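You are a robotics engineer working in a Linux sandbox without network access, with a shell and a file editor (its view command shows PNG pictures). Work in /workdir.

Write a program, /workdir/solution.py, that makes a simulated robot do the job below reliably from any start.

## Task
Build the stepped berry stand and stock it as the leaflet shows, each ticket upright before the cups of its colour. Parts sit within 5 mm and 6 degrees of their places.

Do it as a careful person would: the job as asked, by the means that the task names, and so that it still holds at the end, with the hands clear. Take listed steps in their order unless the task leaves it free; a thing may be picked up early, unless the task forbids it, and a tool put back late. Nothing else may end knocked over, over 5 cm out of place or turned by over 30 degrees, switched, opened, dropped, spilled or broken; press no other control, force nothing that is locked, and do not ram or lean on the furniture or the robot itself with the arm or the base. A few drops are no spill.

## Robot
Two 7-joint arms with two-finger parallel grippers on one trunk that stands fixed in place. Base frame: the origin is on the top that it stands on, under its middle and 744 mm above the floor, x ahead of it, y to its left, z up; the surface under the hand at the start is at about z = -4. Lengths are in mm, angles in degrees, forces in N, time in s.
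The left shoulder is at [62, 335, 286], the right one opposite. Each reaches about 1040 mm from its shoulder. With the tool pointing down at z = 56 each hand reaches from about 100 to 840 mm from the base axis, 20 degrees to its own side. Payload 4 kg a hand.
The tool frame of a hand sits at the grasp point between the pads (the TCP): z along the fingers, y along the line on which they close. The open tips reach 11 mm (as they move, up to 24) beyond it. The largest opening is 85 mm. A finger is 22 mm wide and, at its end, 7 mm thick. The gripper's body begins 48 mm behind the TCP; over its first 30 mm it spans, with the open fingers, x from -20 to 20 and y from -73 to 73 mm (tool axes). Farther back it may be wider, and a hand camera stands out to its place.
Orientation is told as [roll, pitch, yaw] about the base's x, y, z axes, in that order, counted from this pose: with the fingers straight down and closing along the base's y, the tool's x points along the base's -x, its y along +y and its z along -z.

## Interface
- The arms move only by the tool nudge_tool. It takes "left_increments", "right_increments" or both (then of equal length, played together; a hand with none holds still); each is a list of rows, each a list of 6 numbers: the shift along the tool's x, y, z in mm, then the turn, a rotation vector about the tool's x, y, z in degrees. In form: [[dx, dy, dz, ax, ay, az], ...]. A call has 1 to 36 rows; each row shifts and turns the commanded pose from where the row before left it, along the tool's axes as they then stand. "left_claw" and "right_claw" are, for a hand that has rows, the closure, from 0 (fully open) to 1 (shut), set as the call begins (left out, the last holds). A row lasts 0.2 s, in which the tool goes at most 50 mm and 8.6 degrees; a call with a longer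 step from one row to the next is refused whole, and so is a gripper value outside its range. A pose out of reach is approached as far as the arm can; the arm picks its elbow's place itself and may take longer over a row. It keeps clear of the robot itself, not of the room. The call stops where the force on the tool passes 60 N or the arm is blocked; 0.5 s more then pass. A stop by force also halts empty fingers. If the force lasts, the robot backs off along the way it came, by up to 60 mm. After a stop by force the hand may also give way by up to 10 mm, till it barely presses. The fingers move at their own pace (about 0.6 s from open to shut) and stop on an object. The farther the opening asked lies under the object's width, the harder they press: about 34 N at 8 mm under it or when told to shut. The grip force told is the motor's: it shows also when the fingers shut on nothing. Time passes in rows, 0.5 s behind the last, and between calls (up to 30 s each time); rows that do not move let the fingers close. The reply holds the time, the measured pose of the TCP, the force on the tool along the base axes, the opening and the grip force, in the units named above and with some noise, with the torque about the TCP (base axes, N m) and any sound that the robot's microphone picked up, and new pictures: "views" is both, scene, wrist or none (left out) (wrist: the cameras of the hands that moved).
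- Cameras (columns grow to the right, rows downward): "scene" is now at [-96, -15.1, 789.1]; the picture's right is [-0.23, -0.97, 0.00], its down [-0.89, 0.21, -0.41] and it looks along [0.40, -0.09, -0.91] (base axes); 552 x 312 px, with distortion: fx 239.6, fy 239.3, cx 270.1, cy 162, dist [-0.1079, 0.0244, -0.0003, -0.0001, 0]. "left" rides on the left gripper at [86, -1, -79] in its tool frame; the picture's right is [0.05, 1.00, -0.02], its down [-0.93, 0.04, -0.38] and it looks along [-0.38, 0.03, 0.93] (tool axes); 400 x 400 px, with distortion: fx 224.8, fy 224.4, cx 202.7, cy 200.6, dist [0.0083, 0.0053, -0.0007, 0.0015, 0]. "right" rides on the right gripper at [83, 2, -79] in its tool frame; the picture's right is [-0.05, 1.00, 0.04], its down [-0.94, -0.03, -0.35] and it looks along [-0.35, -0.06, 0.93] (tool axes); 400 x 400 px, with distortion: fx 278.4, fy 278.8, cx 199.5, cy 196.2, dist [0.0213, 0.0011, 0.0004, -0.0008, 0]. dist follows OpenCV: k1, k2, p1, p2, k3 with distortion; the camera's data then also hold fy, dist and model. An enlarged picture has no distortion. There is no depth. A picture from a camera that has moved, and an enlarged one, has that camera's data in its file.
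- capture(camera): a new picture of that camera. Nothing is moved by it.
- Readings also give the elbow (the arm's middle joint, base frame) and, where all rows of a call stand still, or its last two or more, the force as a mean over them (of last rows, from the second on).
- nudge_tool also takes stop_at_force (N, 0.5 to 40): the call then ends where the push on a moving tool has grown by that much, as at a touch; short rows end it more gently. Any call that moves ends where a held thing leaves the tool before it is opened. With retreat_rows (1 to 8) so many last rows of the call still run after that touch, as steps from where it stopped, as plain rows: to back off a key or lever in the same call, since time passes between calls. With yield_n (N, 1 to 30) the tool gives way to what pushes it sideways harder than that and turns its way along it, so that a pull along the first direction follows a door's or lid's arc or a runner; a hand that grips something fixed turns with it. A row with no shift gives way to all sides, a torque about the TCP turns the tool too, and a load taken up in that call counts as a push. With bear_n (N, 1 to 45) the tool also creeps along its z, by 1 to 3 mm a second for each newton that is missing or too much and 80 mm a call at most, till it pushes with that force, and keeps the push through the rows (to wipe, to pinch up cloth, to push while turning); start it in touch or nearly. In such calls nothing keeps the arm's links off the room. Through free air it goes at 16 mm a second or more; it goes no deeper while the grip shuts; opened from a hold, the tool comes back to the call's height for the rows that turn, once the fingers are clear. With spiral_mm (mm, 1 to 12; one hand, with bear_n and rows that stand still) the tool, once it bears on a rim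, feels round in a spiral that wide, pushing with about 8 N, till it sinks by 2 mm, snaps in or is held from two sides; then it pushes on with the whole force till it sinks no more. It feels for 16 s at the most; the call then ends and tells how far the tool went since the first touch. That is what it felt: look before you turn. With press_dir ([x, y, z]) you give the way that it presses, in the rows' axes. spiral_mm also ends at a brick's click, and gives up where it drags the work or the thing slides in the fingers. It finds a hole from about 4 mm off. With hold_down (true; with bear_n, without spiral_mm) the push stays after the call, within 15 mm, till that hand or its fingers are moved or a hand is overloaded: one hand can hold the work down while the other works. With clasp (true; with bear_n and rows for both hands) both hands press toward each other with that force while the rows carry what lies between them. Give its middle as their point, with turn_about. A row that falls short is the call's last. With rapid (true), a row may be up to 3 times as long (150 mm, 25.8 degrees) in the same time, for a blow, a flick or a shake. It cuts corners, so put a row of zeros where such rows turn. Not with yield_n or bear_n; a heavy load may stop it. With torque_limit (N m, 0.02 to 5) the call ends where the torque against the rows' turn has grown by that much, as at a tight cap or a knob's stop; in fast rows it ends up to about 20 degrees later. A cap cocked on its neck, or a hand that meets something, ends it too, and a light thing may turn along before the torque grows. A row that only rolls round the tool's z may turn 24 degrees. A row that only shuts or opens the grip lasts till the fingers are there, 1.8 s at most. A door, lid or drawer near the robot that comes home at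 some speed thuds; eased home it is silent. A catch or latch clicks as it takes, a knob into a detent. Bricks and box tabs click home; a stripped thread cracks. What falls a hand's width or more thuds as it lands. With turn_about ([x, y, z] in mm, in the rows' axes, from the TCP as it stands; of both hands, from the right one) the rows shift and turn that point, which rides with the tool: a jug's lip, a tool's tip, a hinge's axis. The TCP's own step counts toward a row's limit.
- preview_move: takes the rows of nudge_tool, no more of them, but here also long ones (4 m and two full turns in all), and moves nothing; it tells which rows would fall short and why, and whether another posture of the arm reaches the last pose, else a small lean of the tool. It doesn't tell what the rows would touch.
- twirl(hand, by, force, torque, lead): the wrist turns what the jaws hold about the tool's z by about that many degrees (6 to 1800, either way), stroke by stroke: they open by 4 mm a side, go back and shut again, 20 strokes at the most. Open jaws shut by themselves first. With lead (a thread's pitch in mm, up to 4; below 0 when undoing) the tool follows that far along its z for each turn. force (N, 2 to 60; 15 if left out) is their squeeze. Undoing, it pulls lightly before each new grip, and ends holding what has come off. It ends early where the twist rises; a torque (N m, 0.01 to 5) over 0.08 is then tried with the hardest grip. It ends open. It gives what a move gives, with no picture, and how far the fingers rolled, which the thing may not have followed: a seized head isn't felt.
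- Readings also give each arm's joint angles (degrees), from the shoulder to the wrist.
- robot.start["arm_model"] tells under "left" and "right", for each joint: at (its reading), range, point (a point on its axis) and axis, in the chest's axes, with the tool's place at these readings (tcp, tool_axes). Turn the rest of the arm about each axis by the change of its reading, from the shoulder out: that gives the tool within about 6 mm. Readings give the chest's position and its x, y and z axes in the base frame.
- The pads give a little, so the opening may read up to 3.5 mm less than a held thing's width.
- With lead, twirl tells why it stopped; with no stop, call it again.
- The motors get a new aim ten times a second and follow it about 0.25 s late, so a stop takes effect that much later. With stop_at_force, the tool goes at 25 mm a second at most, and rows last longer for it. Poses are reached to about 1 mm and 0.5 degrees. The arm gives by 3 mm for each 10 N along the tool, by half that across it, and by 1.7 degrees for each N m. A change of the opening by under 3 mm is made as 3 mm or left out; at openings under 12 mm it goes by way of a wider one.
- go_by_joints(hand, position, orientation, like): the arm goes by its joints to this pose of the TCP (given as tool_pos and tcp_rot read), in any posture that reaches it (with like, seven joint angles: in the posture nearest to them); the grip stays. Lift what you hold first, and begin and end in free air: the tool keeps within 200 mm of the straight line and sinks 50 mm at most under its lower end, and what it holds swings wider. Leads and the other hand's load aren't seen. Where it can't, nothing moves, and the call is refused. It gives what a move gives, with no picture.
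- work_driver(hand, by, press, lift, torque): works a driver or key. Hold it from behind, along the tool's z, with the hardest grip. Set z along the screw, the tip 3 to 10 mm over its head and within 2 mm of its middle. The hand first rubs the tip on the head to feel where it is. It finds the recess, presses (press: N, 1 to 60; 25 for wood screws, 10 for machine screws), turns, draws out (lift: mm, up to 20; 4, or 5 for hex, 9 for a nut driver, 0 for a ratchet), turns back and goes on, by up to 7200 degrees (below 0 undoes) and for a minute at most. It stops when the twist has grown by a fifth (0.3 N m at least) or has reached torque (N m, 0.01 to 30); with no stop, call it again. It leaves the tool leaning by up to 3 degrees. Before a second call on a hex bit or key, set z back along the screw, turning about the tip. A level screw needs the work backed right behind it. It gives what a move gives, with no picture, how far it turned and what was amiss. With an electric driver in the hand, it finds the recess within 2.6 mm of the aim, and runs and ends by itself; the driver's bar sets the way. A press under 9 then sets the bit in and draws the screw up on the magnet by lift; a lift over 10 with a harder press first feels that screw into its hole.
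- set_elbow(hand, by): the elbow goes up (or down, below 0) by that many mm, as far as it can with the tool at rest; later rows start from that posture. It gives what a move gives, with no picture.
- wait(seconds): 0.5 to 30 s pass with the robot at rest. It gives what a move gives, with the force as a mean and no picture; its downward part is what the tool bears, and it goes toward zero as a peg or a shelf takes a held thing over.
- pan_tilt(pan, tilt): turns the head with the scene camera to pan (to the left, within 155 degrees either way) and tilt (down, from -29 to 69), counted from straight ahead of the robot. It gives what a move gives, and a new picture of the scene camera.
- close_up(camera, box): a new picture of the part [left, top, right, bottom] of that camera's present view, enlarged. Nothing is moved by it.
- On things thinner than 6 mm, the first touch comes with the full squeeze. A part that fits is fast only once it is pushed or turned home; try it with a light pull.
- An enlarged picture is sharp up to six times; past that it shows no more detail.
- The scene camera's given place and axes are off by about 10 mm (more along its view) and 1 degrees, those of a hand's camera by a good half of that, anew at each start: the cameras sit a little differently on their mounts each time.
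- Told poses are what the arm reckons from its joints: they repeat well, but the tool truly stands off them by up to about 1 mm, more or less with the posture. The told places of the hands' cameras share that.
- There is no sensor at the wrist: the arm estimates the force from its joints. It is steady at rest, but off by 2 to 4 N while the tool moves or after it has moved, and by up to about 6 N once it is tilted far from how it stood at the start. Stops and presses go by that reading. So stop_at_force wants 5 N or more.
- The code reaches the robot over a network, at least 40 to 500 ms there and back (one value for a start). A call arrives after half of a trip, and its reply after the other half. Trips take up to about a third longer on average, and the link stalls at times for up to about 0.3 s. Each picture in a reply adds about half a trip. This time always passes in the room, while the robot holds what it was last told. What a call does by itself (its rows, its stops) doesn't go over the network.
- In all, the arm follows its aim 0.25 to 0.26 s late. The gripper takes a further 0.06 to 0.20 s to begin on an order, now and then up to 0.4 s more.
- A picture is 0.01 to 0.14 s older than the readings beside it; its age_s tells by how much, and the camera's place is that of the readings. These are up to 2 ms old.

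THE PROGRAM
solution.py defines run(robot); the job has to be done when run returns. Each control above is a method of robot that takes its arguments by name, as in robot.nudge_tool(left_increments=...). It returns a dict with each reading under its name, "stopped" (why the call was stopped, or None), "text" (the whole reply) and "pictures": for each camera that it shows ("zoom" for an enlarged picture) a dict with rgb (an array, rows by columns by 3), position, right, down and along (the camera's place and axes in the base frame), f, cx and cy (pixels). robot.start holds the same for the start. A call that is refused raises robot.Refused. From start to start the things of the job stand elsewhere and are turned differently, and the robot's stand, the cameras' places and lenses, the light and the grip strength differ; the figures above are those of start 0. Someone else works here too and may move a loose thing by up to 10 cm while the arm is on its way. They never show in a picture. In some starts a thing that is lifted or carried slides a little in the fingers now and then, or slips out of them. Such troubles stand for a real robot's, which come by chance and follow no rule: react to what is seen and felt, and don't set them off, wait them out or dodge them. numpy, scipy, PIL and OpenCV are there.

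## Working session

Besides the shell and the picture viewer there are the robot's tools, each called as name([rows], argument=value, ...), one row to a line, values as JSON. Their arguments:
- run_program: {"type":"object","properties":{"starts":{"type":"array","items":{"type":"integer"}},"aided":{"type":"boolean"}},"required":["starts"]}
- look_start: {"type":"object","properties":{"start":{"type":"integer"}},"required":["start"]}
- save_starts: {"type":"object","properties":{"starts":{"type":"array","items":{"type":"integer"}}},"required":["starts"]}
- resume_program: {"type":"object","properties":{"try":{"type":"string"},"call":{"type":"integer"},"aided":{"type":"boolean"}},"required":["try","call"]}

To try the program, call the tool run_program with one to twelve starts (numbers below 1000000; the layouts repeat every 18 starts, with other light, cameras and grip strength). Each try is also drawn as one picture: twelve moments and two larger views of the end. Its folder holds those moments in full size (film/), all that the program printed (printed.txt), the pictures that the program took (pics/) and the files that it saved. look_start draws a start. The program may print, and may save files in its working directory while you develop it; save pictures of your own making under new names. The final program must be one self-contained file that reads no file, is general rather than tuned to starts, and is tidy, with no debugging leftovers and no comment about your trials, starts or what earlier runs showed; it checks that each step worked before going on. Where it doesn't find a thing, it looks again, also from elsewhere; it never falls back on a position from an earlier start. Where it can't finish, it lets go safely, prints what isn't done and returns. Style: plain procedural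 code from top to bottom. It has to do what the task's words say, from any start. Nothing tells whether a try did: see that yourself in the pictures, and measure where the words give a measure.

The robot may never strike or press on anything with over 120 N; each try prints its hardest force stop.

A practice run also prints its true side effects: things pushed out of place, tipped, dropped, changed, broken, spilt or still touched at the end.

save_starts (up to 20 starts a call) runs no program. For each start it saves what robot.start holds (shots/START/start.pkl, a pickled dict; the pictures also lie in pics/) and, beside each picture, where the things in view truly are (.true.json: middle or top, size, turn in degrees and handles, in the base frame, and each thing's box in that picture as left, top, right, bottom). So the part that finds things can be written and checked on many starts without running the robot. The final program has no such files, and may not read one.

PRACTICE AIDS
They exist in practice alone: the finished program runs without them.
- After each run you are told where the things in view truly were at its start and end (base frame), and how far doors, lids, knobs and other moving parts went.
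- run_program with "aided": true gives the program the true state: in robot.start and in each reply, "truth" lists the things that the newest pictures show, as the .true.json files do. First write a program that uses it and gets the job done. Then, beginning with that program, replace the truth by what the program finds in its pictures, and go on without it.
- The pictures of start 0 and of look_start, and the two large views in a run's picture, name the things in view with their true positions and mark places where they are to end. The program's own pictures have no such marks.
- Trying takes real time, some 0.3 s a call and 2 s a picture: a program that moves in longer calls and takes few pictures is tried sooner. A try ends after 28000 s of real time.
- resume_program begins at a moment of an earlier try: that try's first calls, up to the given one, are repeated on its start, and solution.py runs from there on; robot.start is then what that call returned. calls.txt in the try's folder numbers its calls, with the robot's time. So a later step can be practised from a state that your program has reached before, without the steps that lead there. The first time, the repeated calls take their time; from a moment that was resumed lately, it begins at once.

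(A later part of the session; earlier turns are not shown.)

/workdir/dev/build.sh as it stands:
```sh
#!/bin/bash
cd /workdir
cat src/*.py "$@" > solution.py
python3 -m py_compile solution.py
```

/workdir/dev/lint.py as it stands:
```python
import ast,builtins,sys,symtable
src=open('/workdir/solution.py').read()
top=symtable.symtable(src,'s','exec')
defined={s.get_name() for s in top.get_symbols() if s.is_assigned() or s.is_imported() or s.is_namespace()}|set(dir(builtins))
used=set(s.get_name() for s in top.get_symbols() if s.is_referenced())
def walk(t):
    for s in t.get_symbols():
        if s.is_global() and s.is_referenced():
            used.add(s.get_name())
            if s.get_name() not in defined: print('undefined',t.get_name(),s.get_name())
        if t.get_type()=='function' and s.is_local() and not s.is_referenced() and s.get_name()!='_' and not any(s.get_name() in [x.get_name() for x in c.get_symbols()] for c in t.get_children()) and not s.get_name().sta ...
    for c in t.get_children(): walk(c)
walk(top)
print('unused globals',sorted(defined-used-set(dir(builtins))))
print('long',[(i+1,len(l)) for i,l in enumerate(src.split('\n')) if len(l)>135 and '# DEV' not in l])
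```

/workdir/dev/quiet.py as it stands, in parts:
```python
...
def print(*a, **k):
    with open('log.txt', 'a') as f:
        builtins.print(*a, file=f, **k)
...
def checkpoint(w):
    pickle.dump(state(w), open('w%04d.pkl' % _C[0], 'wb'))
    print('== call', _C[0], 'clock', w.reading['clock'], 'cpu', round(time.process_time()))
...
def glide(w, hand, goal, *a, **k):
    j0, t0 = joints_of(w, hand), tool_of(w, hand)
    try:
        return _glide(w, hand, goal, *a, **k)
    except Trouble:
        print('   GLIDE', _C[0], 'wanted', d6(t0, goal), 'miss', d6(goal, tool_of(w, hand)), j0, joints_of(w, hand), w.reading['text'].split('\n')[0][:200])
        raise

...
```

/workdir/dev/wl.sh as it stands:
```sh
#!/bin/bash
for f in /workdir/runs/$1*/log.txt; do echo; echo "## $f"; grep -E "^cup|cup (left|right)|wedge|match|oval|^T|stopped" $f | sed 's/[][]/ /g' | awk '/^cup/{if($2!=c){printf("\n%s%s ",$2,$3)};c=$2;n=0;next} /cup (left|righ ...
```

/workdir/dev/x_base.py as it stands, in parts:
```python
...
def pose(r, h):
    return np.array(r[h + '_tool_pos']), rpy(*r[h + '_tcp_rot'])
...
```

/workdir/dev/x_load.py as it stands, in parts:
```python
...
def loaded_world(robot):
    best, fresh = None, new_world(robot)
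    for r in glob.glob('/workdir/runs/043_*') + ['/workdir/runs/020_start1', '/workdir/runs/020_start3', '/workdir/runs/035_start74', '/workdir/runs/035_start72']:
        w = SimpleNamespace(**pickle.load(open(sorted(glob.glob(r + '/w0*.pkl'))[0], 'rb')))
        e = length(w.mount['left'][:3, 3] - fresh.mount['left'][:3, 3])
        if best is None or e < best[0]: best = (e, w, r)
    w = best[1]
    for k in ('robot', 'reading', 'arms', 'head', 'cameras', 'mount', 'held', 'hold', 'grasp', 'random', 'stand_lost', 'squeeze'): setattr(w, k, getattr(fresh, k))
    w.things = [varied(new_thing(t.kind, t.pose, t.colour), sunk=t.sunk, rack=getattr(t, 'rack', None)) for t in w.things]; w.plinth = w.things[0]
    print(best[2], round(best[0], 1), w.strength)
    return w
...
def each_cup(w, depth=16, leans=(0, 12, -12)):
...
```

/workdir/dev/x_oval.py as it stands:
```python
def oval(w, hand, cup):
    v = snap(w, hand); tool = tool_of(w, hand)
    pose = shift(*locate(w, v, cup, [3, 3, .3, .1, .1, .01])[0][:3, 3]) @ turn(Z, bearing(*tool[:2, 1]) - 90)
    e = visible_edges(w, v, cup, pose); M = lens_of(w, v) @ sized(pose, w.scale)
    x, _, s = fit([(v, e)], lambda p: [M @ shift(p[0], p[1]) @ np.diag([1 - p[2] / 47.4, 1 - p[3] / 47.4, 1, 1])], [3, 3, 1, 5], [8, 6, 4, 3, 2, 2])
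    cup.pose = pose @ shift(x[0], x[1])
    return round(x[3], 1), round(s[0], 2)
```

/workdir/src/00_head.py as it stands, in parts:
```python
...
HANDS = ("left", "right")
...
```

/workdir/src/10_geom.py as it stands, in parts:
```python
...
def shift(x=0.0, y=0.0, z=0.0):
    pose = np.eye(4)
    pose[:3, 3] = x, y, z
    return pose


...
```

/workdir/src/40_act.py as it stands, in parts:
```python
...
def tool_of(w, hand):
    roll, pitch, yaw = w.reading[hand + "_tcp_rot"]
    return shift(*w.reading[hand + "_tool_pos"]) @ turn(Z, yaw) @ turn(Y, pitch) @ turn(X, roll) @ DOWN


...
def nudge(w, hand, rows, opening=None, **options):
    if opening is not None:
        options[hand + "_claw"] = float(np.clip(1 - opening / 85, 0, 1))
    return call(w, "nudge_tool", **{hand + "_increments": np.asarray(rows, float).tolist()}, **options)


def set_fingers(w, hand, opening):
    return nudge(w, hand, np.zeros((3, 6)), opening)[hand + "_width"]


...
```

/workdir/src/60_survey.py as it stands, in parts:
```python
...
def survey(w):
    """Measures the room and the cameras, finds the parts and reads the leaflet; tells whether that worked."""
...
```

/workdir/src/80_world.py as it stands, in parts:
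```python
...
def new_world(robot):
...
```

```bash
cd /workdir; dev/wl.sh 049
```

```text
## /workdir/runs/049_start1/log.txt
!!3.5/4.2 >1.9 <0.2> 3.5/2.4 >1.2 <0.3> !4.0/4.5 >2.9 <0.4> !3.8/4.4 >3.2 <0.4> 
1r !3.7/3.0 >1.8 <0.4> 3.8/3.3 >1.9 <0.2> !!!3.8/3.7STUCK !!!3.2/1.4STUCK !!!2.6/2.9STUCK !2.0/0.8 >0.7 <0.4> 2.0/1.0 >0.3 <0.5> 
2r 2.0/1.2 >0.6 <0.3> 2.0/1.0 >0.8 <0.1> 2.0/2.1 >0.8 <0.2> 2.0/1.2 >0.0 <0.4> 
3r 2.0/1.2 >0.1 <0.2> 2.0/0.4 >0.2 <0.2> 2.0/1.6 >1.1 <0.1> 2.0/0.7 >0.4 <0.3> 
4l 3.5/2.7 >2.0 <0.0> 4.0/3.3 >1.9 <0.1> !!4.4/4.7 >4.0 <0.7> 4.2/3.6 >1.4 <0.5> 
5r 2.0/0.4 SLID>0.6 2.4/1.1 >0.6 <0.3> 2.4/1.7 >0.8 <-0.1> 2.4/2.3 >0.6 <0.3> 2.4/0.8 SLID>0.2 2.8/2.2 >1.2 <0.0> 
6r 2.8/1.8 >1.7 <0.1> 2.8/1.8 >1.1 <0.0> 2.8/2.2 >1.7 <0.0> 2.8/2.0 >0.7 <0.1> 
8l !4.4/3.6 >3.9 <0.2> !!4.2/5.1 >3.6 <0.4> 4.1/5.4 >3.3 <0.6> 3.9/2.9 >1.9 <0.7> 
## /workdir/runs/049_start73/log.txt
3.5/4.0 >4.3 <0.2> 3.0/2.6 >2.2 <0.2> 3.0/3.0 >3.3 <0.3> 2.7/3.2 >2.9 <0.4> 
1r 2.6/2.9 >2.2 <0.0> 2.7/3.6 >2.8 <0.2> !!!2.6/2.8STUCK 2.0/1.3 SLID>1.1 !!!2.4/2.0STUCK !!1.8/1.0 SLID>0.3 <0.6> 2.2/2.0 >2.0 <0.6> 
2r 2.2/5.5 >5.2 <0.1> 1.7/0.5 SLID>0.7 !!!2.2/1.7STUCK 1.8/0.8 SLID>0.1 !!!2.2/2.2STUCK <0.5> 1.8/0.7 SLID>0.7 !!!2.2/2.0STUCK !1.8/0.4 SLID>0.5 !!!2.2/3.2STUCK <0.7> 1.8/0.8 SLID>0.0 !!!2.2/2.5STUCK 1.8/0.6 SLID>0.6 !!!2.2/2.3STUCK <0.8> 
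3r 1.8/0.0 2.2/1.1 SLID>1.2 2.6/0.3 SLID>0.7 3.0/1.3 >1.6 <0.4> 3.0/2.9 >3.1 <0.5> 2.8/3.6 >3.3 <0.7> 2.5/1.3 >0.8 3.0/2.5 >1.7 <0.7> 
4l 3.5/3.4 >2.4 <0.0> 3.4/3.8 >3.0 <0.0> 3.2/3.5 >3.3 <0.1> 3.0/2.9 >1.7 <0.4> 
5r 3.0/2.5 >2.1 <0.2> 2.8/2.3 >2.6 <0.1> 2.8/2.6 >2.7 <0.3> 2.8/1.9 >1.8 <0.4> 
6r 3.0/1.9 >2.1 <-0.2> 3.0/3.4 >3.3 <-0.1> 2.7/3.3 >3.0 <-0.1> 2.6/1.4 >1.6 <0.1> 
8l 3.3/2.2 >2.3 <-0.7> 3.5/4.1 >3.5 <-0.2> 3.1/3.7 >2.8 <0.1> 3.0/2.4 >2.3 <0.2> 
## /workdir/runs/049_start78/log.txt
3.5/3.2 >2.5 <-0.2> 3.5/3.4 >3.0 <-0.1> 3.4/2.2 >2.2 <0.3> !!3.3/0.1 4.1/0.0 4.7/0.0 5.1/0.0 <2.5> 
1l !!3.5/2.2 >1.8 <-0.1> 3.8/4.1 >2.8 <0.1> 3.7/5.1 >3.5 <0.3> 3.4/1.3 >1.9 <0.3> 
2l !!!3.8/3.4STUCK !!!3.2/2.5STUCK !2.6/1.9 >1.1 <-0.1> 2.6/1.7 >1.6 <0.0> 2.6/1.6 >1.0 <-0.1> 2.6/1.2 >0.9 <0.8> 
3l 2.6/1.1 >1.0 <0.2> 2.6/1.8 >1.7 <0.1> 2.6/1.7 >1.4 <0.0> 2.6/0.7 >0.6 <-0.5> 
4l 2.6/3.4 >2.7 <0.2> 2.6/1.2 >0.9 <0.2> 2.6/0.4 >1.0 <0.3> 2.6/1.4 >1.0 <0.6> 
5l 2.6/2.5 >2.4 <0.5> !!!2.6/1.1STUCK !2.0/1.4 >0.8 <0.7> 2.0/1.2 >1.2 <0.4> 2.0/1.6 >0.6 <0.6> 
6r 5.5/0.0 5.5/0.1 5.5/0.1 5.5/0.1 <6.4> 
7r 
8l 2.0/1.1 >0.3 <-0.3> 2.0/0.9 >0.7 <-0.1> 2.0/0.8 SLID>0.1 2.4/1.6 >1.2 <0.3> 2.4/0.9 >1.6 <0.4> 
## /workdir/runs/049_start79/log.txt
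3.5/1.1 >1.0 4.3/2.3 >2.0 <0.2> 4.7/2.1 >1.4 <0.0> !4.7/2.3 >2.1 <0.1> 4.7/2.4 >1.9 <0.3> 
1r 4.7/2.4 >1.8 <1.2> 4.7/1.0 SLID>0.8 5.1/1.6 >1.3 <1.4> 5.1/2.5 >1.4 <0.7> 5.1/1.3 >1.5 <1.7> 
2r !!5.1/0.0 SLID>0.3 5.5/0.7 SLID>0.7 5.5/1.6 SLID>0.4 5.5/1.0 SLID>0.8 <2.1> 5.5/1.0 SLID>0.5 5.5/1.6 SLID>1.1 5.5/1.5 SLID>0.8 5.5/1.2 SLID>0.7 <2.1> 5.5/1.6 >1.4 <1.9> 5.5/1.7 >2.1 <2.1> 
3l 3.5/1.7 >0.8 4.3/2.3 >1.6 <0.1> 4.6/2.6 >1.2 <0.1> 4.7/3.1 >2.2 <0.4> 4.7/5.9 >3.6 <0.7> 
4r 5.5/3.2 >2.2 <0.3> !5.4/3.3 >2.4 <0.7> 5.1/4.2 >3.5 <0.7> 4.8/2.7 >3.1 <0.5> 
5r !!!4.6/3.3STUCK !!!4.0/1.8STUCK !!!3.4/2.5STUCK !!!2.8/2.6STUCK <0.4> 2.2/0.0 SLID>0.4 !!!2.6/1.0STUCK 2.0/0.2 SLID>0.2 !!!2.4/1.4STUCK <0.3> 1.8/0.8 SLID>1.2 !!!2.2/2.5STUCK !1.8/0.6 SLID>0.4 !2.2/0.7 SLID>0.6 <0.2> 2.6/0.4 SLID>1.0 !!!3.0/2.0STUCK !!!2.4/1.3STUCK 1.8/0.1 <0.4> 
6r 2.2/1.1 SLID>0.4 2.6/0.1 SLID>0.3 3.0/1.0 SLID>0.6 3.4/1.0 SLID>1.0 <-0.2> 3.8/2.3 >1.7 <0.1> 3.8/2.5 >1.5 <0.3> 3.8/1.2 >1.4 <0.7> 
8l !4.2/1.6 SLID>1.5 !4.7/3.2 >1.9 <0.0> 4.7/3.2 >2.5 <0.1> 4.6/3.6 >2.5 <0.0> 4.6/1.6 SLID>0.9 5.0/3.2 >1.7 <0.1> 
## /workdir/runs/049_start81/log.txt
!!!3.5/5.0STUCK !!2.9/4.1 >2.9 <-0.1> !!!2.9/4.7STUCK 2.3/1.9 >1.8 <0.3> 2.3/3.6 >2.0 <0.3> !!!2.3/4.3STUCK 1.8/2.3 >1.6 <0.5> 
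1r 1.8/0.6 >0.1 <0.2> !!!1.8/10.2STUCK 1.8/0.0 !!!2.2/2.6STUCK 
2r 1.8/0.6 >0.6 <0.0> 1.8/1.7 >1.3 <0.3> 1.8/2.1 >1.3 <0.2> 1.8/0.1 !!2.2/1.5 >1.9 <0.2> 
3r 2.2/3.5 !SLID>2.8 !2.6/5.0 >3.5 <0.2> !!!2.3/3.7STUCK 1.8/1.7 >1.1 <0.3> 1.8/2.6 >1.2 <0.6> 1.8/2.5 >1.7 <0.7> 
4l 
5l !!!3.5/5.3STUCK !!!2.9/4.7STUCK 2.3/1.7 >0.9 <0.4> !2.3/3.9 >2.9 <0.4> !!!2.2/4.9STUCK 1.8/2.8 >1.6 <0.4> 1.8/0.1 2.2/1.5 >1.1 <0.5> 
6l 2.2/1.8 >1.1 <0.0> 2.2/1.9 >1.5 <0.2> 2.2/4.6 >2.1 <0.4> !!2.1/4.9 >4.1 <0.3> 
7l 1.6/2.7 >1.3 <0.1> 2.0/2.3 >1.1 <0.0> 2.2/2.4 >1.8 <0.1> !!!2.2/31.1STUCK !1.8/4.3 >2.2 <0.4> 
8l 1.6/2.2 >2.1 <0.2> 1.8/0.7 >0.5 <0.2> 1.8/1.8 >1.2 <0.2> 1.8/2.8 >1.3 <0.2> 
## /workdir/runs/049_start82/log.txt
!!!3.5/2.8STUCK !!!2.9/2.3STUCK !!!2.3/2.1STUCK !1.8/0.8 SLID>0.8 <0.1> 2.2/0.5 SLID>0.4 !!!2.6/2.5STUCK !2.0/0.4 SLID>0.7 !!!2.4/2.1STUCK <0.5> 1.8/0.5 SLID>0.3 !!2.2/1.2 SLID>0.6 !2.6/1.1 SLID>0.1 !!!3.0/2.3STUCK <1.0> 2.4/0.9 SLID>0.1 !!!2.8/1.6STUCK 2.2/0.4 SLID>0.1 !!!2.6/1.5STUCK <1.2> 
1r 2.0/0.6 SLID>0.5 2.4/0.6 SLID>0.5 2.8/0.6 SLID>0.8 3.2/1.5 >0.6 <0.3> 3.2/0.6 >0.5 <0.3> 3.2/1.8 >0.9 <0.5> 3.2/1.5 >0.8 <0.0> 
2l 3.5/2.6 >2.2 <0.2> 4.0/1.6 >0.7 4.7/2.2 >1.7 <0.2> !4.7/0.1 5.1/0.1 5.5/0.1 5.5/0.1 <6.7> 
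3r !!!3.2/2.4STUCK !!!2.6/2.0STUCK !!!2.0/1.5STUCK !!1.8/0.7 SLID>1.1 <0.3> 2.2/1.0 SLID>0.7 !!!2.6/3.0STUCK 2.0/0.1 SLID>0.2 !!2.4/0.7 SLID>0.5 <0.2> 2.8/0.9 SLID>0.6 !!!3.2/2.2STUCK !!!2.6/1.2STUCK 2.0/0.3 SLID>0.5 <0.4> 2.4/1.0 >1.2 !!!2.8/1.5STUCK !2.2/0.4 SLID>0.4 !2.6/0.3 <0.3> 
4r 3.0/0.4 >0.2 <0.0> 3.0/1.6 >1.0 <0.1> 3.0/1.7 >0.9 <-0.4> 3.0/0.9 >0.4 <0.2> 
5l 5.5/4.2 >2.9 <0.2> 5.3/4.3 >2.9 <0.7> 5.2/1.8 >1.1 5.5/1.3 >0.5 <2.0> 5.5/0.9 >1.2 <2.1> 
6r 3.0/0.9 >0.5 <0.3> !!!3.0/2.1STUCK !!2.4/0.4 SLID>0.3 !!!2.8/1.8STUCK !!2.2/0.4 >0.4 <1.1> 2.2/0.8 >0.3 <1.0> 2.2/0.8 >0.3 <1.0> 
7r 2.2/0.6 SLID>0.8 2.6/1.3 SLID>0.7 3.0/1.2 >0.7 <-0.3> 3.0/1.5 >0.0 <0.1> 3.0/1.4 >0.7 <-0.2> 3.0/0.5 SLID>0.6 3.4/1.3 >1.0 <0.4> 
8r 3.4/1.8 >1.0 <0.3> 3.4/2.1 >0.9 <0.2> 3.4/1.6 >0.8 <0.1> 3.4/1.5 >0.6 <0.0> 
```

```bash
cd /workdir && for d in runs/02[0-3]* runs/035* runs/043*; do echo -n "${d#*start}:$(grep -h strength $d/log.txt $d/printed.txt 2>/dev/null | head -2 | awk '{printf("%d,",$2)}') "; done; echo; ls runs/020_start1 | grep -v "^[vw]0" ; cat > dev/x3.py <<'E'
def any_world(robot):
    w = loaded_world(robot)
    if w is None:
        w = new_world(robot); survey(w); checkpoint(w)
    return w
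def run(robot):
    w = any_world(robot); W = 47.4 * w.scale; P = builtins.print
    S = {h: nudge(w, h, np.zeros((12, 6)), 0)[h + "_grip_force"] for h in HANDS}
    n = 0
    for i, hand, cup, rel in each_cup(w):
        try:
            o0 = oval(w, hand, cup)[0]; F = []; G = []; stops = 0; under = 3.4
            while len(F) < 18:
                glide(w, hand, shift(*cup.pose[:3, 3]) @ rel, 8)
                for k in range(9):
                    set_fingers(w, hand, W - under + 3.7)
                    r = nudge(w, hand, np.zeros((3, 6)), W - under)
                    F.append(r[hand + '_grip_force']); G.append(W - r[hand + '_width'])
                    if r['stopped']: stops += 1; break
                set_fingers(w, hand, W + 12); glide(w, hand, shift(z=30) @ tool_of(w, hand), 8)
                o = oval(w, hand, cup)[0]
                if o - o0 > 2.5: break
            P('%s%d n%d F%.1f/%.1f stops %d oval %.1f' % (hand[0], S[hand], len(F), np.mean(F[:5]), np.mean(G[:5]), stops, o - o0), end=' | ')
        except Trouble as e:
            print('T', e)
        n += 1
        if n == 4: break
E
python3 - <<'E'
s=open('/workdir/dev/x_load.py').read()
s=s.replace("    w = best[1]\n","    w = best[1]\n    if best[0] > 0.25: return None\n").replace("glob.glob('/workdir/runs/043_*')","[r for r in glob.glob('/workdir/runs/04[3]_*') + glob.glob('/workdir/runs/0[5-9]*') if glob.glob(r + '/w0*.pkl') and glob.glob(r + '/film.png')]")
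open('/workdir/dev/x_load.py','w').write(s)
E
head -1 -q runs/049*/log.txt; dev/build.sh dev/quiet.py dev/x_load.py dev/x_oval.py dev/x3.py; python3 dev/lint.py | grep undef; df -h /workdir | tail -1
```

```text
1:69,70, 10:34,35, 11:49,56, 12:30,29, 3:37,52, 7:43,38, 8:46,46, 9:53,53, 10:33,35, 13:31,31, 14:27,30, 15:49,43, 16:37,41, 17:46,47, 2:44,45, 4: 5:28,29, 7:43,38, 8:46,46, 9:53,53, 11:55,55, 12:27,29, 13:33,32, 14:29,29, 6:53,58, 8:46,47, 13:31,31, 14:27,29, 15:47,44, 4:30,31, 5:28,30, 8:46,45, 72:22,21, 73:22,18, 74:53,59, 75:45,41, 78:44,44, 79:73,72, 73:22,19, 75:45,45, 78:44,29, 79:73,73, 81:32,32, 82:62,58, 
calls.txt
film
film.png
log.txt
pics
printed.txt
solution.py
/workdir/runs/020_start1 0.0 70.6
/workdir/runs/043_start73 0.0 22.2
/workdir/runs/043_start78 0.0 44.3
/workdir/runs/043_start79 0.0 73.2
/workdir/runs/043_start81 0.0 32.7
/workdir/runs/043_start82 0.0 62.7
/dev/vda        252G  9.6G   72G  12% /
```

run_program(starts=[78,82,81,100,101,102,103,104], aided=true)

```text
start 78: the program ran to its end; ended at 302 s after 212 calls; force stops 0; side effects: the hand isn't clear of bs cranberry0; picture: runs/050_start78/film.png
truly, at the start (base frame, mm): grooved plinth middle [263.0, 53.0, 14.0], turned -94.0 degrees; stepped side middle [441.0, 205.0, 59.0], turned 88.0 degrees; stepped side middle [490.0, 204.0, 59.0], turned 88.0 degrees; cup tread middle [171.0, 457.0, 3.0], turned 90.0 degrees; cup tread middle [294.0, 359.0, 3.0], turned -89.0 degrees; cup tread middle [391.0, 361.0, 3.0], turned -99.0 degrees; cranberry cup middle [194.0, -277.0, 29.0], turned -80.0 degrees; cranberry cup middle [338.0, -446.0, 29.0], turned 23.0 degrees; cranberry cup middle [559.0, -266.0, 29.0], turned 162.0 degrees; cranberry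 ticket middle [406.0, -256.0, 20.0], turned -93.0 degrees; blueberry cup middle [226.0, -165.0, 29.0], turned -106.0 degrees; blueberry cup middle [-10.0, -194.0, 29.0], turned 32.0 degrees; blueberry cup middle [430.0, -64.0, 29.0], turned -80.0 degrees; blueberry ticket middle [410.0, -184.0, 21.0], turned -93.0 degrees; gooseberry cup middle [342.0, -383.0, 29.0], turned 162.0 degrees; gooseberry cup middle [101.0, -166.0, 29.0], turned 80.0 degrees
truly, at the end (base frame, mm): grooved plinth middle [263.0, 53.0, 14.0], turned -94.0 degrees; stepped side middle [441.0, 205.0, 59.0], turned 88.0 degrees; stepped side middle [490.0, 204.0, 59.0], turned 88.0 degrees; cup tread middle [171.0, 457.0, 3.0], turned 90.0 degrees; cup tread middle [391.0, 361.0, 3.0], turned -99.0 degrees; cranberry cup middle [194.0, -278.0, 29.0], turned -80.0 degrees; cranberry cup middle [339.0, -447.0, 29.0], turned 23.0 degrees; cranberry cup middle [559.0, -266.0, 29.0], turned 162.0 degrees; cranberry ticket middle [406.0, -256.0, 20.0], turned -93.0 degrees; blueberry cup middle [173.0, -132.0, 29.0], turned -99.0 degrees; blueberry cup middle [-10.0, -194.0, 29.0], turned 32.0 degrees; blueberry cup middle [430.0, -64.0, 29.0], turned -80.0 degrees; blueberry ticket middle [410.0, -184.0, 21.0], turned -93.0 degrees; gooseberry cup middle [342.0, -383.0, 29.0], turned 162.0 degrees; gooseberry cup middle [100.0, -166.0, 29.0], turned 81.0 degrees; gooseberry cup middle [478.0, -322.0, 29.0], turned 17.0 degrees
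r44 n18 F4.6/3.2 stops 0 oval 0.2 | l42 n18 F3.9/2.6 stops 0 oval 0.3 | l42 n18 F0.0/3.0 stops 0 oval -0.6 | l42 n18 F4.0/2.5 stops 0 oval 0.2 |

start 82: the program ran to its end; ended at 216 s after 132 calls; force stops 0; side effects: bs cranberry0 broken; bs cranberry1 broken; bs blueberry1 broken; bs gooseberry0 broken; the hand isn't clear of bs cranberry1; picture: runs/050_start82/film.png
truly, at the start (base frame, mm): grooved plinth middle [374.0, -105.0, 16.0], turned -78.0 degrees; stepped side middle [456.0, 248.0, 64.0], turned 101.0 degrees; stepped side middle [507.0, 258.0, 64.0], turned 101.0 degrees; cup tread middle [115.0, 92.0, 5.0], turned 121.0 degrees; cup tread middle [234.0, 224.0, 5.0], turned -82.0 degrees; cup tread middle [367.0, 239.0, 5.0], turned -68.0 degrees; cranberry cup middle [451.0, -568.0, 33.0], turned -15.0 degrees; cranberry cup middle [518.0, -462.0, 33.0], turned 169.0 degrees; cranberry cup middle [606.0, -226.0, 33.0], turned 162.0 degrees; cranberry ticket middle [589.0, -383.0, 23.0], turned -79.0 degrees; blueberry cup middle [195.0, -328.0, 33.0], turned 38.0 degrees; blueberry cup middle [171.0, -253.0, 33.0], turned 73.0 degrees; blueberry cup middle [350.0, -455.0, 33.0], turned -50.0 degrees; blueberry ticket middle [574.0, -308.0, 23.0], turned 101.0 degrees; gooseberry cup middle [370.0, -334.0, 33.0], turned 168.0 degrees; gooseberry cup middle [481.0, -286.0, 33.0], turned 135.0 degrees
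truly, at the end (base frame, mm): grooved plinth middle [374.0, -105.0, 16.0], turned -78.0 degrees; stepped side middle [456.0, 248.0, 64.0], turned 101.0 degrees; stepped side middle [507.0, 258.0, 64.0], turned 101.0 degrees; cup tread middle [115.0, 92.0, 5.0], turned 121.0 degrees; cup tread middle [234.0, 224.0, 5.0], turned -82.0 degrees; cup tread middle [367.0, 239.0, 5.0], turned -68.0 degrees; cranberry cup middle [452.0, -569.0, 33.0], turned -15.0 degrees; cranberry cup middle [519.0, -463.0, 33.0], turned 169.0 degrees; cranberry cup middle [606.0, -226.0, 33.0], turned 162.0 degrees; cranberry ticket middle [589.0, -383.0, 23.0], turned -79.0 degrees; blueberry cup middle [195.0, -328.0, 33.0], turned 38.0 degrees; blueberry cup middle [171.0, -254.0, 33.0], turned 73.0 degrees; blueberry cup middle [350.0, -455.0, 33.0], turned -50.0 degrees; blueberry ticket middle [574.0, -308.0, 23.0], turned 101.0 degrees; gooseberry cup middle [371.0, -334.0, 33.0], turned 168.0 degrees; gooseberry cup middle [481.0, -286.0, 33.0], turned 135.0 degrees
r56 n4 F2.1/3.1 stops 1 oval 6.8 | r56 n21 F1.2/2.8 stops 1 oval 1.3 | l56 n6 F1.6/3.3 stops 1 oval 6.4 | r56 n4 F1.9/3.1 stops 1 oval 6.3 |

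start 81: the program ran to its end; ended at 383 s after 230 calls; force stops 0; side effects: the hand isn't clear of bs cranberry0; picture: runs/050_start81/film.png
truly, at the start (base frame, mm): grooved plinth middle [294.0, 150.0, 14.0], turned -90.0 degrees; stepped side middle [496.0, 464.0, 61.0], turned 102.0 degrees; stepped side middle [545.0, 474.0, 61.0], turned 102.0 degrees; cup tread middle [118.0, 518.0, 4.0], turned -139.0 degrees; cup tread middle [286.0, 525.0, 4.0], turned -93.0 degrees; cup tread middle [387.0, 523.0, 4.0], turned -99.0 degrees; cranberry cup middle [123.0, 87.0, 30.0], turned -117.0 degrees; cranberry cup middle [217.0, -112.0, 30.0], turned -162.0 degrees; cranberry cup middle [567.0, -165.0, 30.0], turned -98.0 degrees; cranberry ticket middle [416.0, -132.0, 21.0], turned -91.0 degrees; blueberry cup middle [307.0, -75.0, 30.0], turned -162.0 degrees; blueberry cup middle [530.0, -277.0, 30.0], turned -33.0 degrees; blueberry cup middle [212.0, -281.0, 30.0], turned -98.0 degrees; blueberry ticket middle [417.0, -58.0, 21.0], turned 89.0 degrees; gooseberry cup middle [247.0, -216.0, 30.0], turned -10.0 degrees; gooseberry cup middle [524.0, -39.0, 30.0], turned -6.0 degrees
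truly, at the end (base frame, mm): grooved plinth middle [294.0, 150.0, 14.0], turned -90.0 degrees; stepped side middle [496.0, 464.0, 61.0], turned 102.0 degrees; stepped side middle [545.0, 474.0, 61.0], turned 102.0 degrees; cup tread middle [118.0, 518.0, 4.0], turned -139.0 degrees; cup tread middle [286.0, 525.0, 4.0], turned -93.0 degrees; cup tread middle [387.0, 523.0, 4.0], turned -99.0 degrees; cranberry cup middle [123.0, 87.0, 31.0], turned -117.0 degrees; cranberry cup middle [215.0, -112.0, 31.0], turned -162.0 degrees; cranberry ticket middle [416.0, -132.0, 21.0], turned -91.0 degrees; blueberry cup middle [307.0, -75.0, 30.0], turned -162.0 degrees; blueberry cup middle [531.0, -276.0, 31.0], turned -34.0 degrees; blueberry cup middle [212.0, -281.0, 30.0], turned -98.0 degrees; gooseberry cup middle [247.0, -216.0, 30.0], turned -10.0 degrees; gooseberry ticket middle [414.0, -206.0, 21.0], turned 89.0 degrees; long ticket block middle [416.0, -132.0, 5.0], turned -91.0 degrees
r31 n18 F4.3/1.3 stops 0 oval 0.2 | r31 n24 F5.8/1.1 stops 2 oval 0.1 | r31 n18 F4.8/1.1 stops 1 oval 0.2 | r31 n18 F3.9/1.6 stops 0 oval 0.1 |

start 100: the program ran to its end; ended at 518 s after 277 calls; force stops 0; side effects: the hand isn't clear of bs cranberry1; picture: runs/050_start100/film.png
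truly, at the start (base frame, mm): grooved plinth middle [374.0, -105.0, 16.0], turned -78.0 degrees; stepped side middle [456.0, 248.0, 64.0], turned 101.0 degrees; stepped side middle [507.0, 258.0, 64.0], turned 101.0 degrees; cup tread middle [115.0, 92.0, 5.0], turned 121.0 degrees; cup tread middle [234.0, 224.0, 5.0], turned -82.0 degrees; cup tread middle [367.0, 239.0, 5.0], turned -68.0 degrees; cranberry cup middle [451.0, -568.0, 33.0], turned -15.0 degrees; cranberry cup middle [518.0, -462.0, 33.0], turned 169.0 degrees; cranberry cup middle [606.0, -226.0, 33.0], turned 162.0 degrees; cranberry ticket middle [589.0, -383.0, 23.0], turned -79.0 degrees; blueberry cup middle [195.0, -328.0, 33.0], turned 38.0 degrees; blueberry cup middle [171.0, -253.0, 33.0], turned 73.0 degrees; blueberry cup middle [350.0, -455.0, 33.0], turned -50.0 degrees; blueberry ticket middle [574.0, -308.0, 23.0], turned 101.0 degrees; gooseberry cup middle [370.0, -334.0, 33.0], turned 168.0 degrees; gooseberry cup middle [481.0, -286.0, 33.0], turned 135.0 degrees
truly, at the end (base frame, mm): grooved plinth middle [374.0, -105.0, 16.0], turned -78.0 degrees; stepped side middle [456.0, 248.0, 64.0], turned 101.0 degrees; stepped side middle [507.0, 258.0, 64.0], turned 101.0 degrees; cup tread middle [115.0, 92.0, 5.0], turned 121.0 degrees; cup tread middle [234.0, 224.0, 5.0], turned -82.0 degrees; cup tread middle [367.0, 239.0, 5.0], turned -68.0 degrees; cranberry cup middle [452.0, -568.0, 33.0], turned -15.0 degrees; cranberry cup middle [518.0, -461.0, 33.0], turned 169.0 degrees; cranberry cup middle [606.0, -226.0, 33.0], turned 162.0 degrees; cranberry ticket middle [589.0, -383.0, 23.0], turned -79.0 degrees; blueberry cup middle [195.0, -328.0, 33.0], turned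 38.0 degrees; blueberry cup middle [171.0, -255.0, 33.0], turned 73.0 degrees; blueberry cup middle [350.0, -455.0, 33.0], turned -50.0 degrees; blueberry ticket middle [574.0, -308.0, 23.0], turned 101.0 degrees; gooseberry cup middle [370.0, -334.0, 33.0], turned 168.0 degrees; gooseberry cup middle [481.0, -286.0, 33.0], turned 135.0 degrees
r32 n18 F4.7/1.6 stops 0 oval 0.3 | r32 n18 F4.2/1.5 stops 0 oval -0.3 | l32 n18 F4.0/1.9 stops 0 oval 0.1 | r32 n18 F3.7/1.5 stops 0 oval -0.2 |

start 101: the program ran to its end; ended at 557 s after 313 calls; force stops 0; side effects: the hand isn't clear of bs cranberry0; picture: runs/050_start101/film.png
truly, at the start (base frame, mm): grooved plinth middle [374.0, 52.0, 16.0], turned -93.0 degrees; stepped side middle [582.0, 306.0, 60.0], turned 59.0 degrees; stepped side middle [623.0, 281.0, 60.0], turned 59.0 degrees; cup tread middle [236.0, 362.0, 6.0], turned -109.0 degrees; cup tread middle [388.0, 347.0, 6.0], turned -100.0 degrees; cup tread middle [483.0, 353.0, 6.0], turned -98.0 degrees; cranberry cup middle [183.0, 77.0, 31.0], turned -113.0 degrees; cranberry cup middle [506.0, -227.0, 31.0], turned -33.0 degrees; cranberry cup middle [186.0, -325.0, 31.0], turned -126.0 degrees; cranberry ticket middle [430.0, -301.0, 23.0], turned -100.0 degrees; blueberry cup middle [267.0, -185.0, 31.0], turned -115.0 degrees; blueberry cup middle [560.0, -334.0, 31.0], turned 47.0 degrees; blueberry ticket middle [417.0, -372.0, 23.0], turned 80.0 degrees; gooseberry cup middle [128.0, -223.0, 31.0], turned 66.0 degrees; gooseberry cup middle [525.0, -67.0, 31.0], turned 157.0 degrees; gooseberry cup middle [260.0, -442.0, 31.0], turned -28.0 degrees
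truly, at the end (base frame, mm): grooved plinth middle [374.0, 52.0, 16.0], turned -93.0 degrees; stepped side middle [582.0, 306.0, 60.0], turned 59.0 degrees; stepped side middle [623.0, 281.0, 60.0], turned 59.0 degrees; cup tread middle [236.0, 362.0, 6.0], turned -109.0 degrees; cup tread middle [388.0, 347.0, 6.0], turned -100.0 degrees; cup tread middle [483.0, 353.0, 6.0], turned -98.0 degrees; cranberry cup middle [182.0, 77.0, 31.0], turned -113.0 degrees; cranberry cup middle [507.0, -226.0, 31.0], turned -33.0 degrees; cranberry cup middle [186.0, -325.0, 31.0], turned -126.0 degrees; cranberry ticket middle [430.0, -301.0, 23.0], turned -100.0 degrees; blueberry cup middle [267.0, -185.0, 31.0], turned -115.0 degrees; blueberry cup middle [559.0, -334.0, 31.0], turned 47.0 degrees; blueberry ticket middle [417.0, -372.0, 23.0], turned 80.0 degrees; gooseberry cup middle [128.0, -223.0, 31.0], turned 66.0 degrees; gooseberry cup middle [525.0, -67.0, 31.0], turned 157.0 degrees; gooseberry cup middle [258.0, -441.0, 31.0], turned -28.0 degrees
r20 n18 F3.6/1.5 stops 0 oval 0.1 | r20 n26 F6.8/2.2 stops 1 oval -0.1 | r20 n18 F3.2/1.7 stops 0 oval 0.1 | r20 n23 F2.4/2.1 stops 1 oval 0.1 |

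start 102: the program ran to its end; ended at 432 s after 282 calls; force stops 0; side effects: the hand isn't clear of bs cranberry2; picture: runs/050_start102/film.png
truly, at the start (base frame, mm): grooved plinth middle [335.0, 50.0, 10.0], turned -105.0 degrees; stepped side middle [551.0, 316.0, 56.0], turned 84.0 degrees; stepped side middle [600.0, 311.0, 56.0], turned 84.0 degrees; cup tread middle [177.0, 515.0, 0.0], turned -128.0 degrees; cup tread middle [379.0, 365.0, 0.0], turned -93.0 degrees; cup tread middle [483.0, 355.0, 0.0], turned -102.0 degrees; cranberry cup middle [333.0, -142.0, 26.0], turned -136.0 degrees; cranberry cup middle [258.0, -155.0, 26.0], turned -162.0 degrees; cranberry cup middle [309.0, -238.0, 26.0], turned -119.0 degrees; cranberry ticket middle [405.0, -269.0, 17.0], turned -102.0 degrees; blueberry cup middle [287.0, -390.0, 26.0], turned 159.0 degrees; blueberry cup middle [484.0, -136.0, 26.0], turned 129.0 degrees; blueberry cup middle [517.0, -69.0, 26.0], turned -51.0 degrees; blueberry ticket middle [389.0, -341.0, 17.0], turned 78.0 degrees; gooseberry cup middle [169.0, -248.0, 26.0], turned -176.0 degrees; gooseberry cup middle [105.0, -21.0, 26.0], turned 151.0 degrees
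truly, at the end (base frame, mm): grooved plinth middle [335.0, 50.0, 10.0], turned -105.0 degrees; stepped side middle [551.0, 316.0, 56.0], turned 84.0 degrees; stepped side middle [600.0, 311.0, 56.0], turned 84.0 degrees; cup tread middle [177.0, 515.0, 0.0], turned -128.0 degrees; cup tread middle [379.0, 365.0, 0.0], turned -93.0 degrees; cup tread middle [483.0, 355.0, 0.0], turned -102.0 degrees; cranberry cup middle [332.0, -142.0, 26.0], turned -136.0 degrees; cranberry cup middle [258.0, -155.0, 26.0], turned -162.0 degrees; cranberry cup middle [310.0, -239.0, 26.0], turned -119.0 degrees; cranberry ticket middle [405.0, -269.0, 17.0], turned -102.0 degrees; blueberry cup middle [287.0, -390.0, 26.0], turned 159.0 degrees; blueberry cup middle [484.0, -136.0, 26.0], turned 129.0 degrees; blueberry cup middle [517.0, -69.0, 26.0], turned -51.0 degrees; blueberry ticket middle [389.0, -341.0, 17.0], turned 78.0 degrees; gooseberry cup middle [169.0, -248.0, 26.0], turned -176.0 degrees; gooseberry cup middle [105.0, -21.0, 26.0], turned 151.0 degrees
r38 n18 F5.6/0.7 stops 0 oval 0.0 | r38 n18 F4.7/1.5 stops 0 oval -0.1 | r38 n18 F5.5/1.4 stops 0 oval -0.1 | r38 n18 F5.7/0.9 stops 2 oval 0.2 |

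start 103: the program ran to its end; ended at 469 s after 284 calls; force stops 0; side effects: the hand isn't clear of bs cranberry0; picture: runs/050_start103/film.png
truly, at the start (base frame, mm): grooved plinth middle [400.0, -39.0, 11.0], turned -88.0 degrees; stepped side middle [440.0, 339.0, 55.0], turned 72.0 degrees; stepped side middle [486.0, 324.0, 55.0], turned 72.0 degrees; cup tread middle [87.0, 125.0, 1.0], turned -78.0 degrees; cup tread middle [216.0, 244.0, 1.0], turned -80.0 degrees; cup tread middle [315.0, 301.0, 1.0], turned -83.0 degrees; cranberry cup middle [283.0, -502.0, 26.0], turned 87.0 degrees; cranberry cup middle [636.0, -374.0, 26.0], turned 28.0 degrees; cranberry cup middle [118.0, -199.0, 26.0], turned -89.0 degrees; cranberry ticket middle [493.0, -316.0, 17.0], turned -90.0 degrees; blueberry cup middle [596.0, -258.0, 26.0], turned -68.0 degrees; blueberry cup middle [197.0, -109.0, 26.0], turned 110.0 degrees; blueberry cup middle [414.0, -437.0, 26.0], turned 80.0 degrees; blueberry ticket middle [493.0, -245.0, 17.0], turned -90.0 degrees; gooseberry cup middle [340.0, -253.0, 26.0], turned 63.0 degrees; gooseberry cup middle [345.0, -407.0, 26.0], turned 144.0 degrees
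truly, at the end (base frame, mm): grooved plinth middle [400.0, -39.0, 11.0], turned -88.0 degrees; stepped side middle [440.0, 339.0, 55.0], turned 72.0 degrees; stepped side middle [486.0, 324.0, 55.0], turned 72.0 degrees; cup tread middle [87.0, 125.0, 1.0], turned -78.0 degrees; cup tread middle [216.0, 244.0, 1.0], turned -80.0 degrees; cup tread middle [315.0, 301.0, 1.0], turned -83.0 degrees; cranberry cup middle [282.0, -502.0, 26.0], turned 87.0 degrees; cranberry cup middle [638.0, -375.0, 26.0], turned 28.0 degrees; cranberry cup middle [118.0, -199.0, 26.0], turned -89.0 degrees; cranberry ticket middle [493.0, -316.0, 17.0], turned -90.0 degrees; blueberry cup middle [596.0, -260.0, 26.0], turned -68.0 degrees; blueberry cup middle [197.0, -109.0, 26.0], turned 110.0 degrees; blueberry cup middle [414.0, -437.0, 26.0], turned 80.0 degrees; blueberry ticket middle [493.0, -245.0, 17.0], turned -90.0 degrees; gooseberry cup middle [144.0, -451.0, 26.0], turned -28.0 degrees; gooseberry cup middle [340.0, -253.0, 26.0], turned 63.0 degrees
r18 n18 F2.3/2.2 stops 0 oval 0.2 | r18 n18 F2.2/2.1 stops 0 oval 0.1 | r18 n18 F2.0/2.6 stops 2 oval 0.8 | r18 n18 F2.1/2.1 stops 0 oval 0.1 |

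start 104: the program ran to its end; ended at 402 s after 253 calls; force stops 0; side effects: bs cranberry1 broken; bs blueberry2 broken; bs gooseberry1 broken; the hand isn't clear of bs cranberry0; picture: runs/050_start104/film.png
truly, at the start (base frame, mm): grooved plinth middle [227.0, 125.0, 17.0], turned -5.0 degrees; stepped side middle [559.0, 425.0, 62.0], turned 76.0 degrees; stepped side middle [607.0, 413.0, 62.0], turned 76.0 degrees; cup tread middle [141.0, 432.0, 6.0], turned 2.0 degrees; cup tread middle [340.0, 444.0, 6.0], turned -98.0 degrees; cup tread middle [435.0, 375.0, 6.0], turned -105.0 degrees; cranberry cup middle [506.0, -23.0, 32.0], turned -2.0 degrees; cranberry cup middle [319.0, -313.0, 32.0], turned 157.0 degrees; cranberry cup middle [175.0, -92.0, 32.0], turned 164.0 degrees; cranberry ticket middle [427.0, -235.0, 23.0], turned -96.0 degrees; blueberry cup middle [410.0, 116.0, 32.0], turned 100.0 degrees; blueberry cup middle [184.0, -386.0, 32.0], turned -71.0 degrees; blueberry cup middle [416.0, -51.0, 32.0], turned 146.0 degrees; blueberry ticket middle [435.0, -163.0, 23.0], turned 84.0 degrees; gooseberry cup middle [261.0, -132.0, 32.0], turned 6.0 degrees; gooseberry cup middle [399.0, -423.0, 32.0], turned -131.0 degrees
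truly, at the end (base frame, mm): grooved plinth middle [227.0, 125.0, 17.0], turned -5.0 degrees; stepped side middle [559.0, 425.0, 62.0], turned 76.0 degrees; stepped side middle [607.0, 413.0, 62.0], turned 76.0 degrees; cup tread middle [141.0, 432.0, 6.0], turned 2.0 degrees; cup tread middle [340.0, 444.0, 6.0], turned -98.0 degrees; cup tread middle [435.0, 375.0, 6.0], turned -105.0 degrees; cranberry cup middle [507.0, -23.0, 32.0], turned -1.0 degrees; cranberry cup middle [320.0, -314.0, 32.0], turned 157.0 degrees; cranberry cup middle [175.0, -92.0, 32.0], turned 164.0 degrees; cranberry ticket middle [427.0, -235.0, 23.0], turned -96.0 degrees; blueberry cup middle [410.0, 116.0, 32.0], turned 100.0 degrees; blueberry cup middle [184.0, -386.0, 32.0], turned -71.0 degrees; blueberry cup middle [416.0, -51.0, 32.0], turned 146.0 degrees; blueberry ticket middle [435.0, -163.0, 23.0], turned 84.0 degrees; gooseberry cup middle [261.0, -132.0, 32.0], turned 6.0 degrees; gooseberry cup middle [400.0, -424.0, 32.0], turned -132.0 degrees
r54 n11 F3.0/3.0 stops 1 oval 6.5 | r54 n13 F3.1/3.3 stops 1 oval 6.3 | r54 n2 F1.1/2.3 stops 1 oval 6.6 | r54 n18 F3.9/2.9 stops 0 oval 0.4 |
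```

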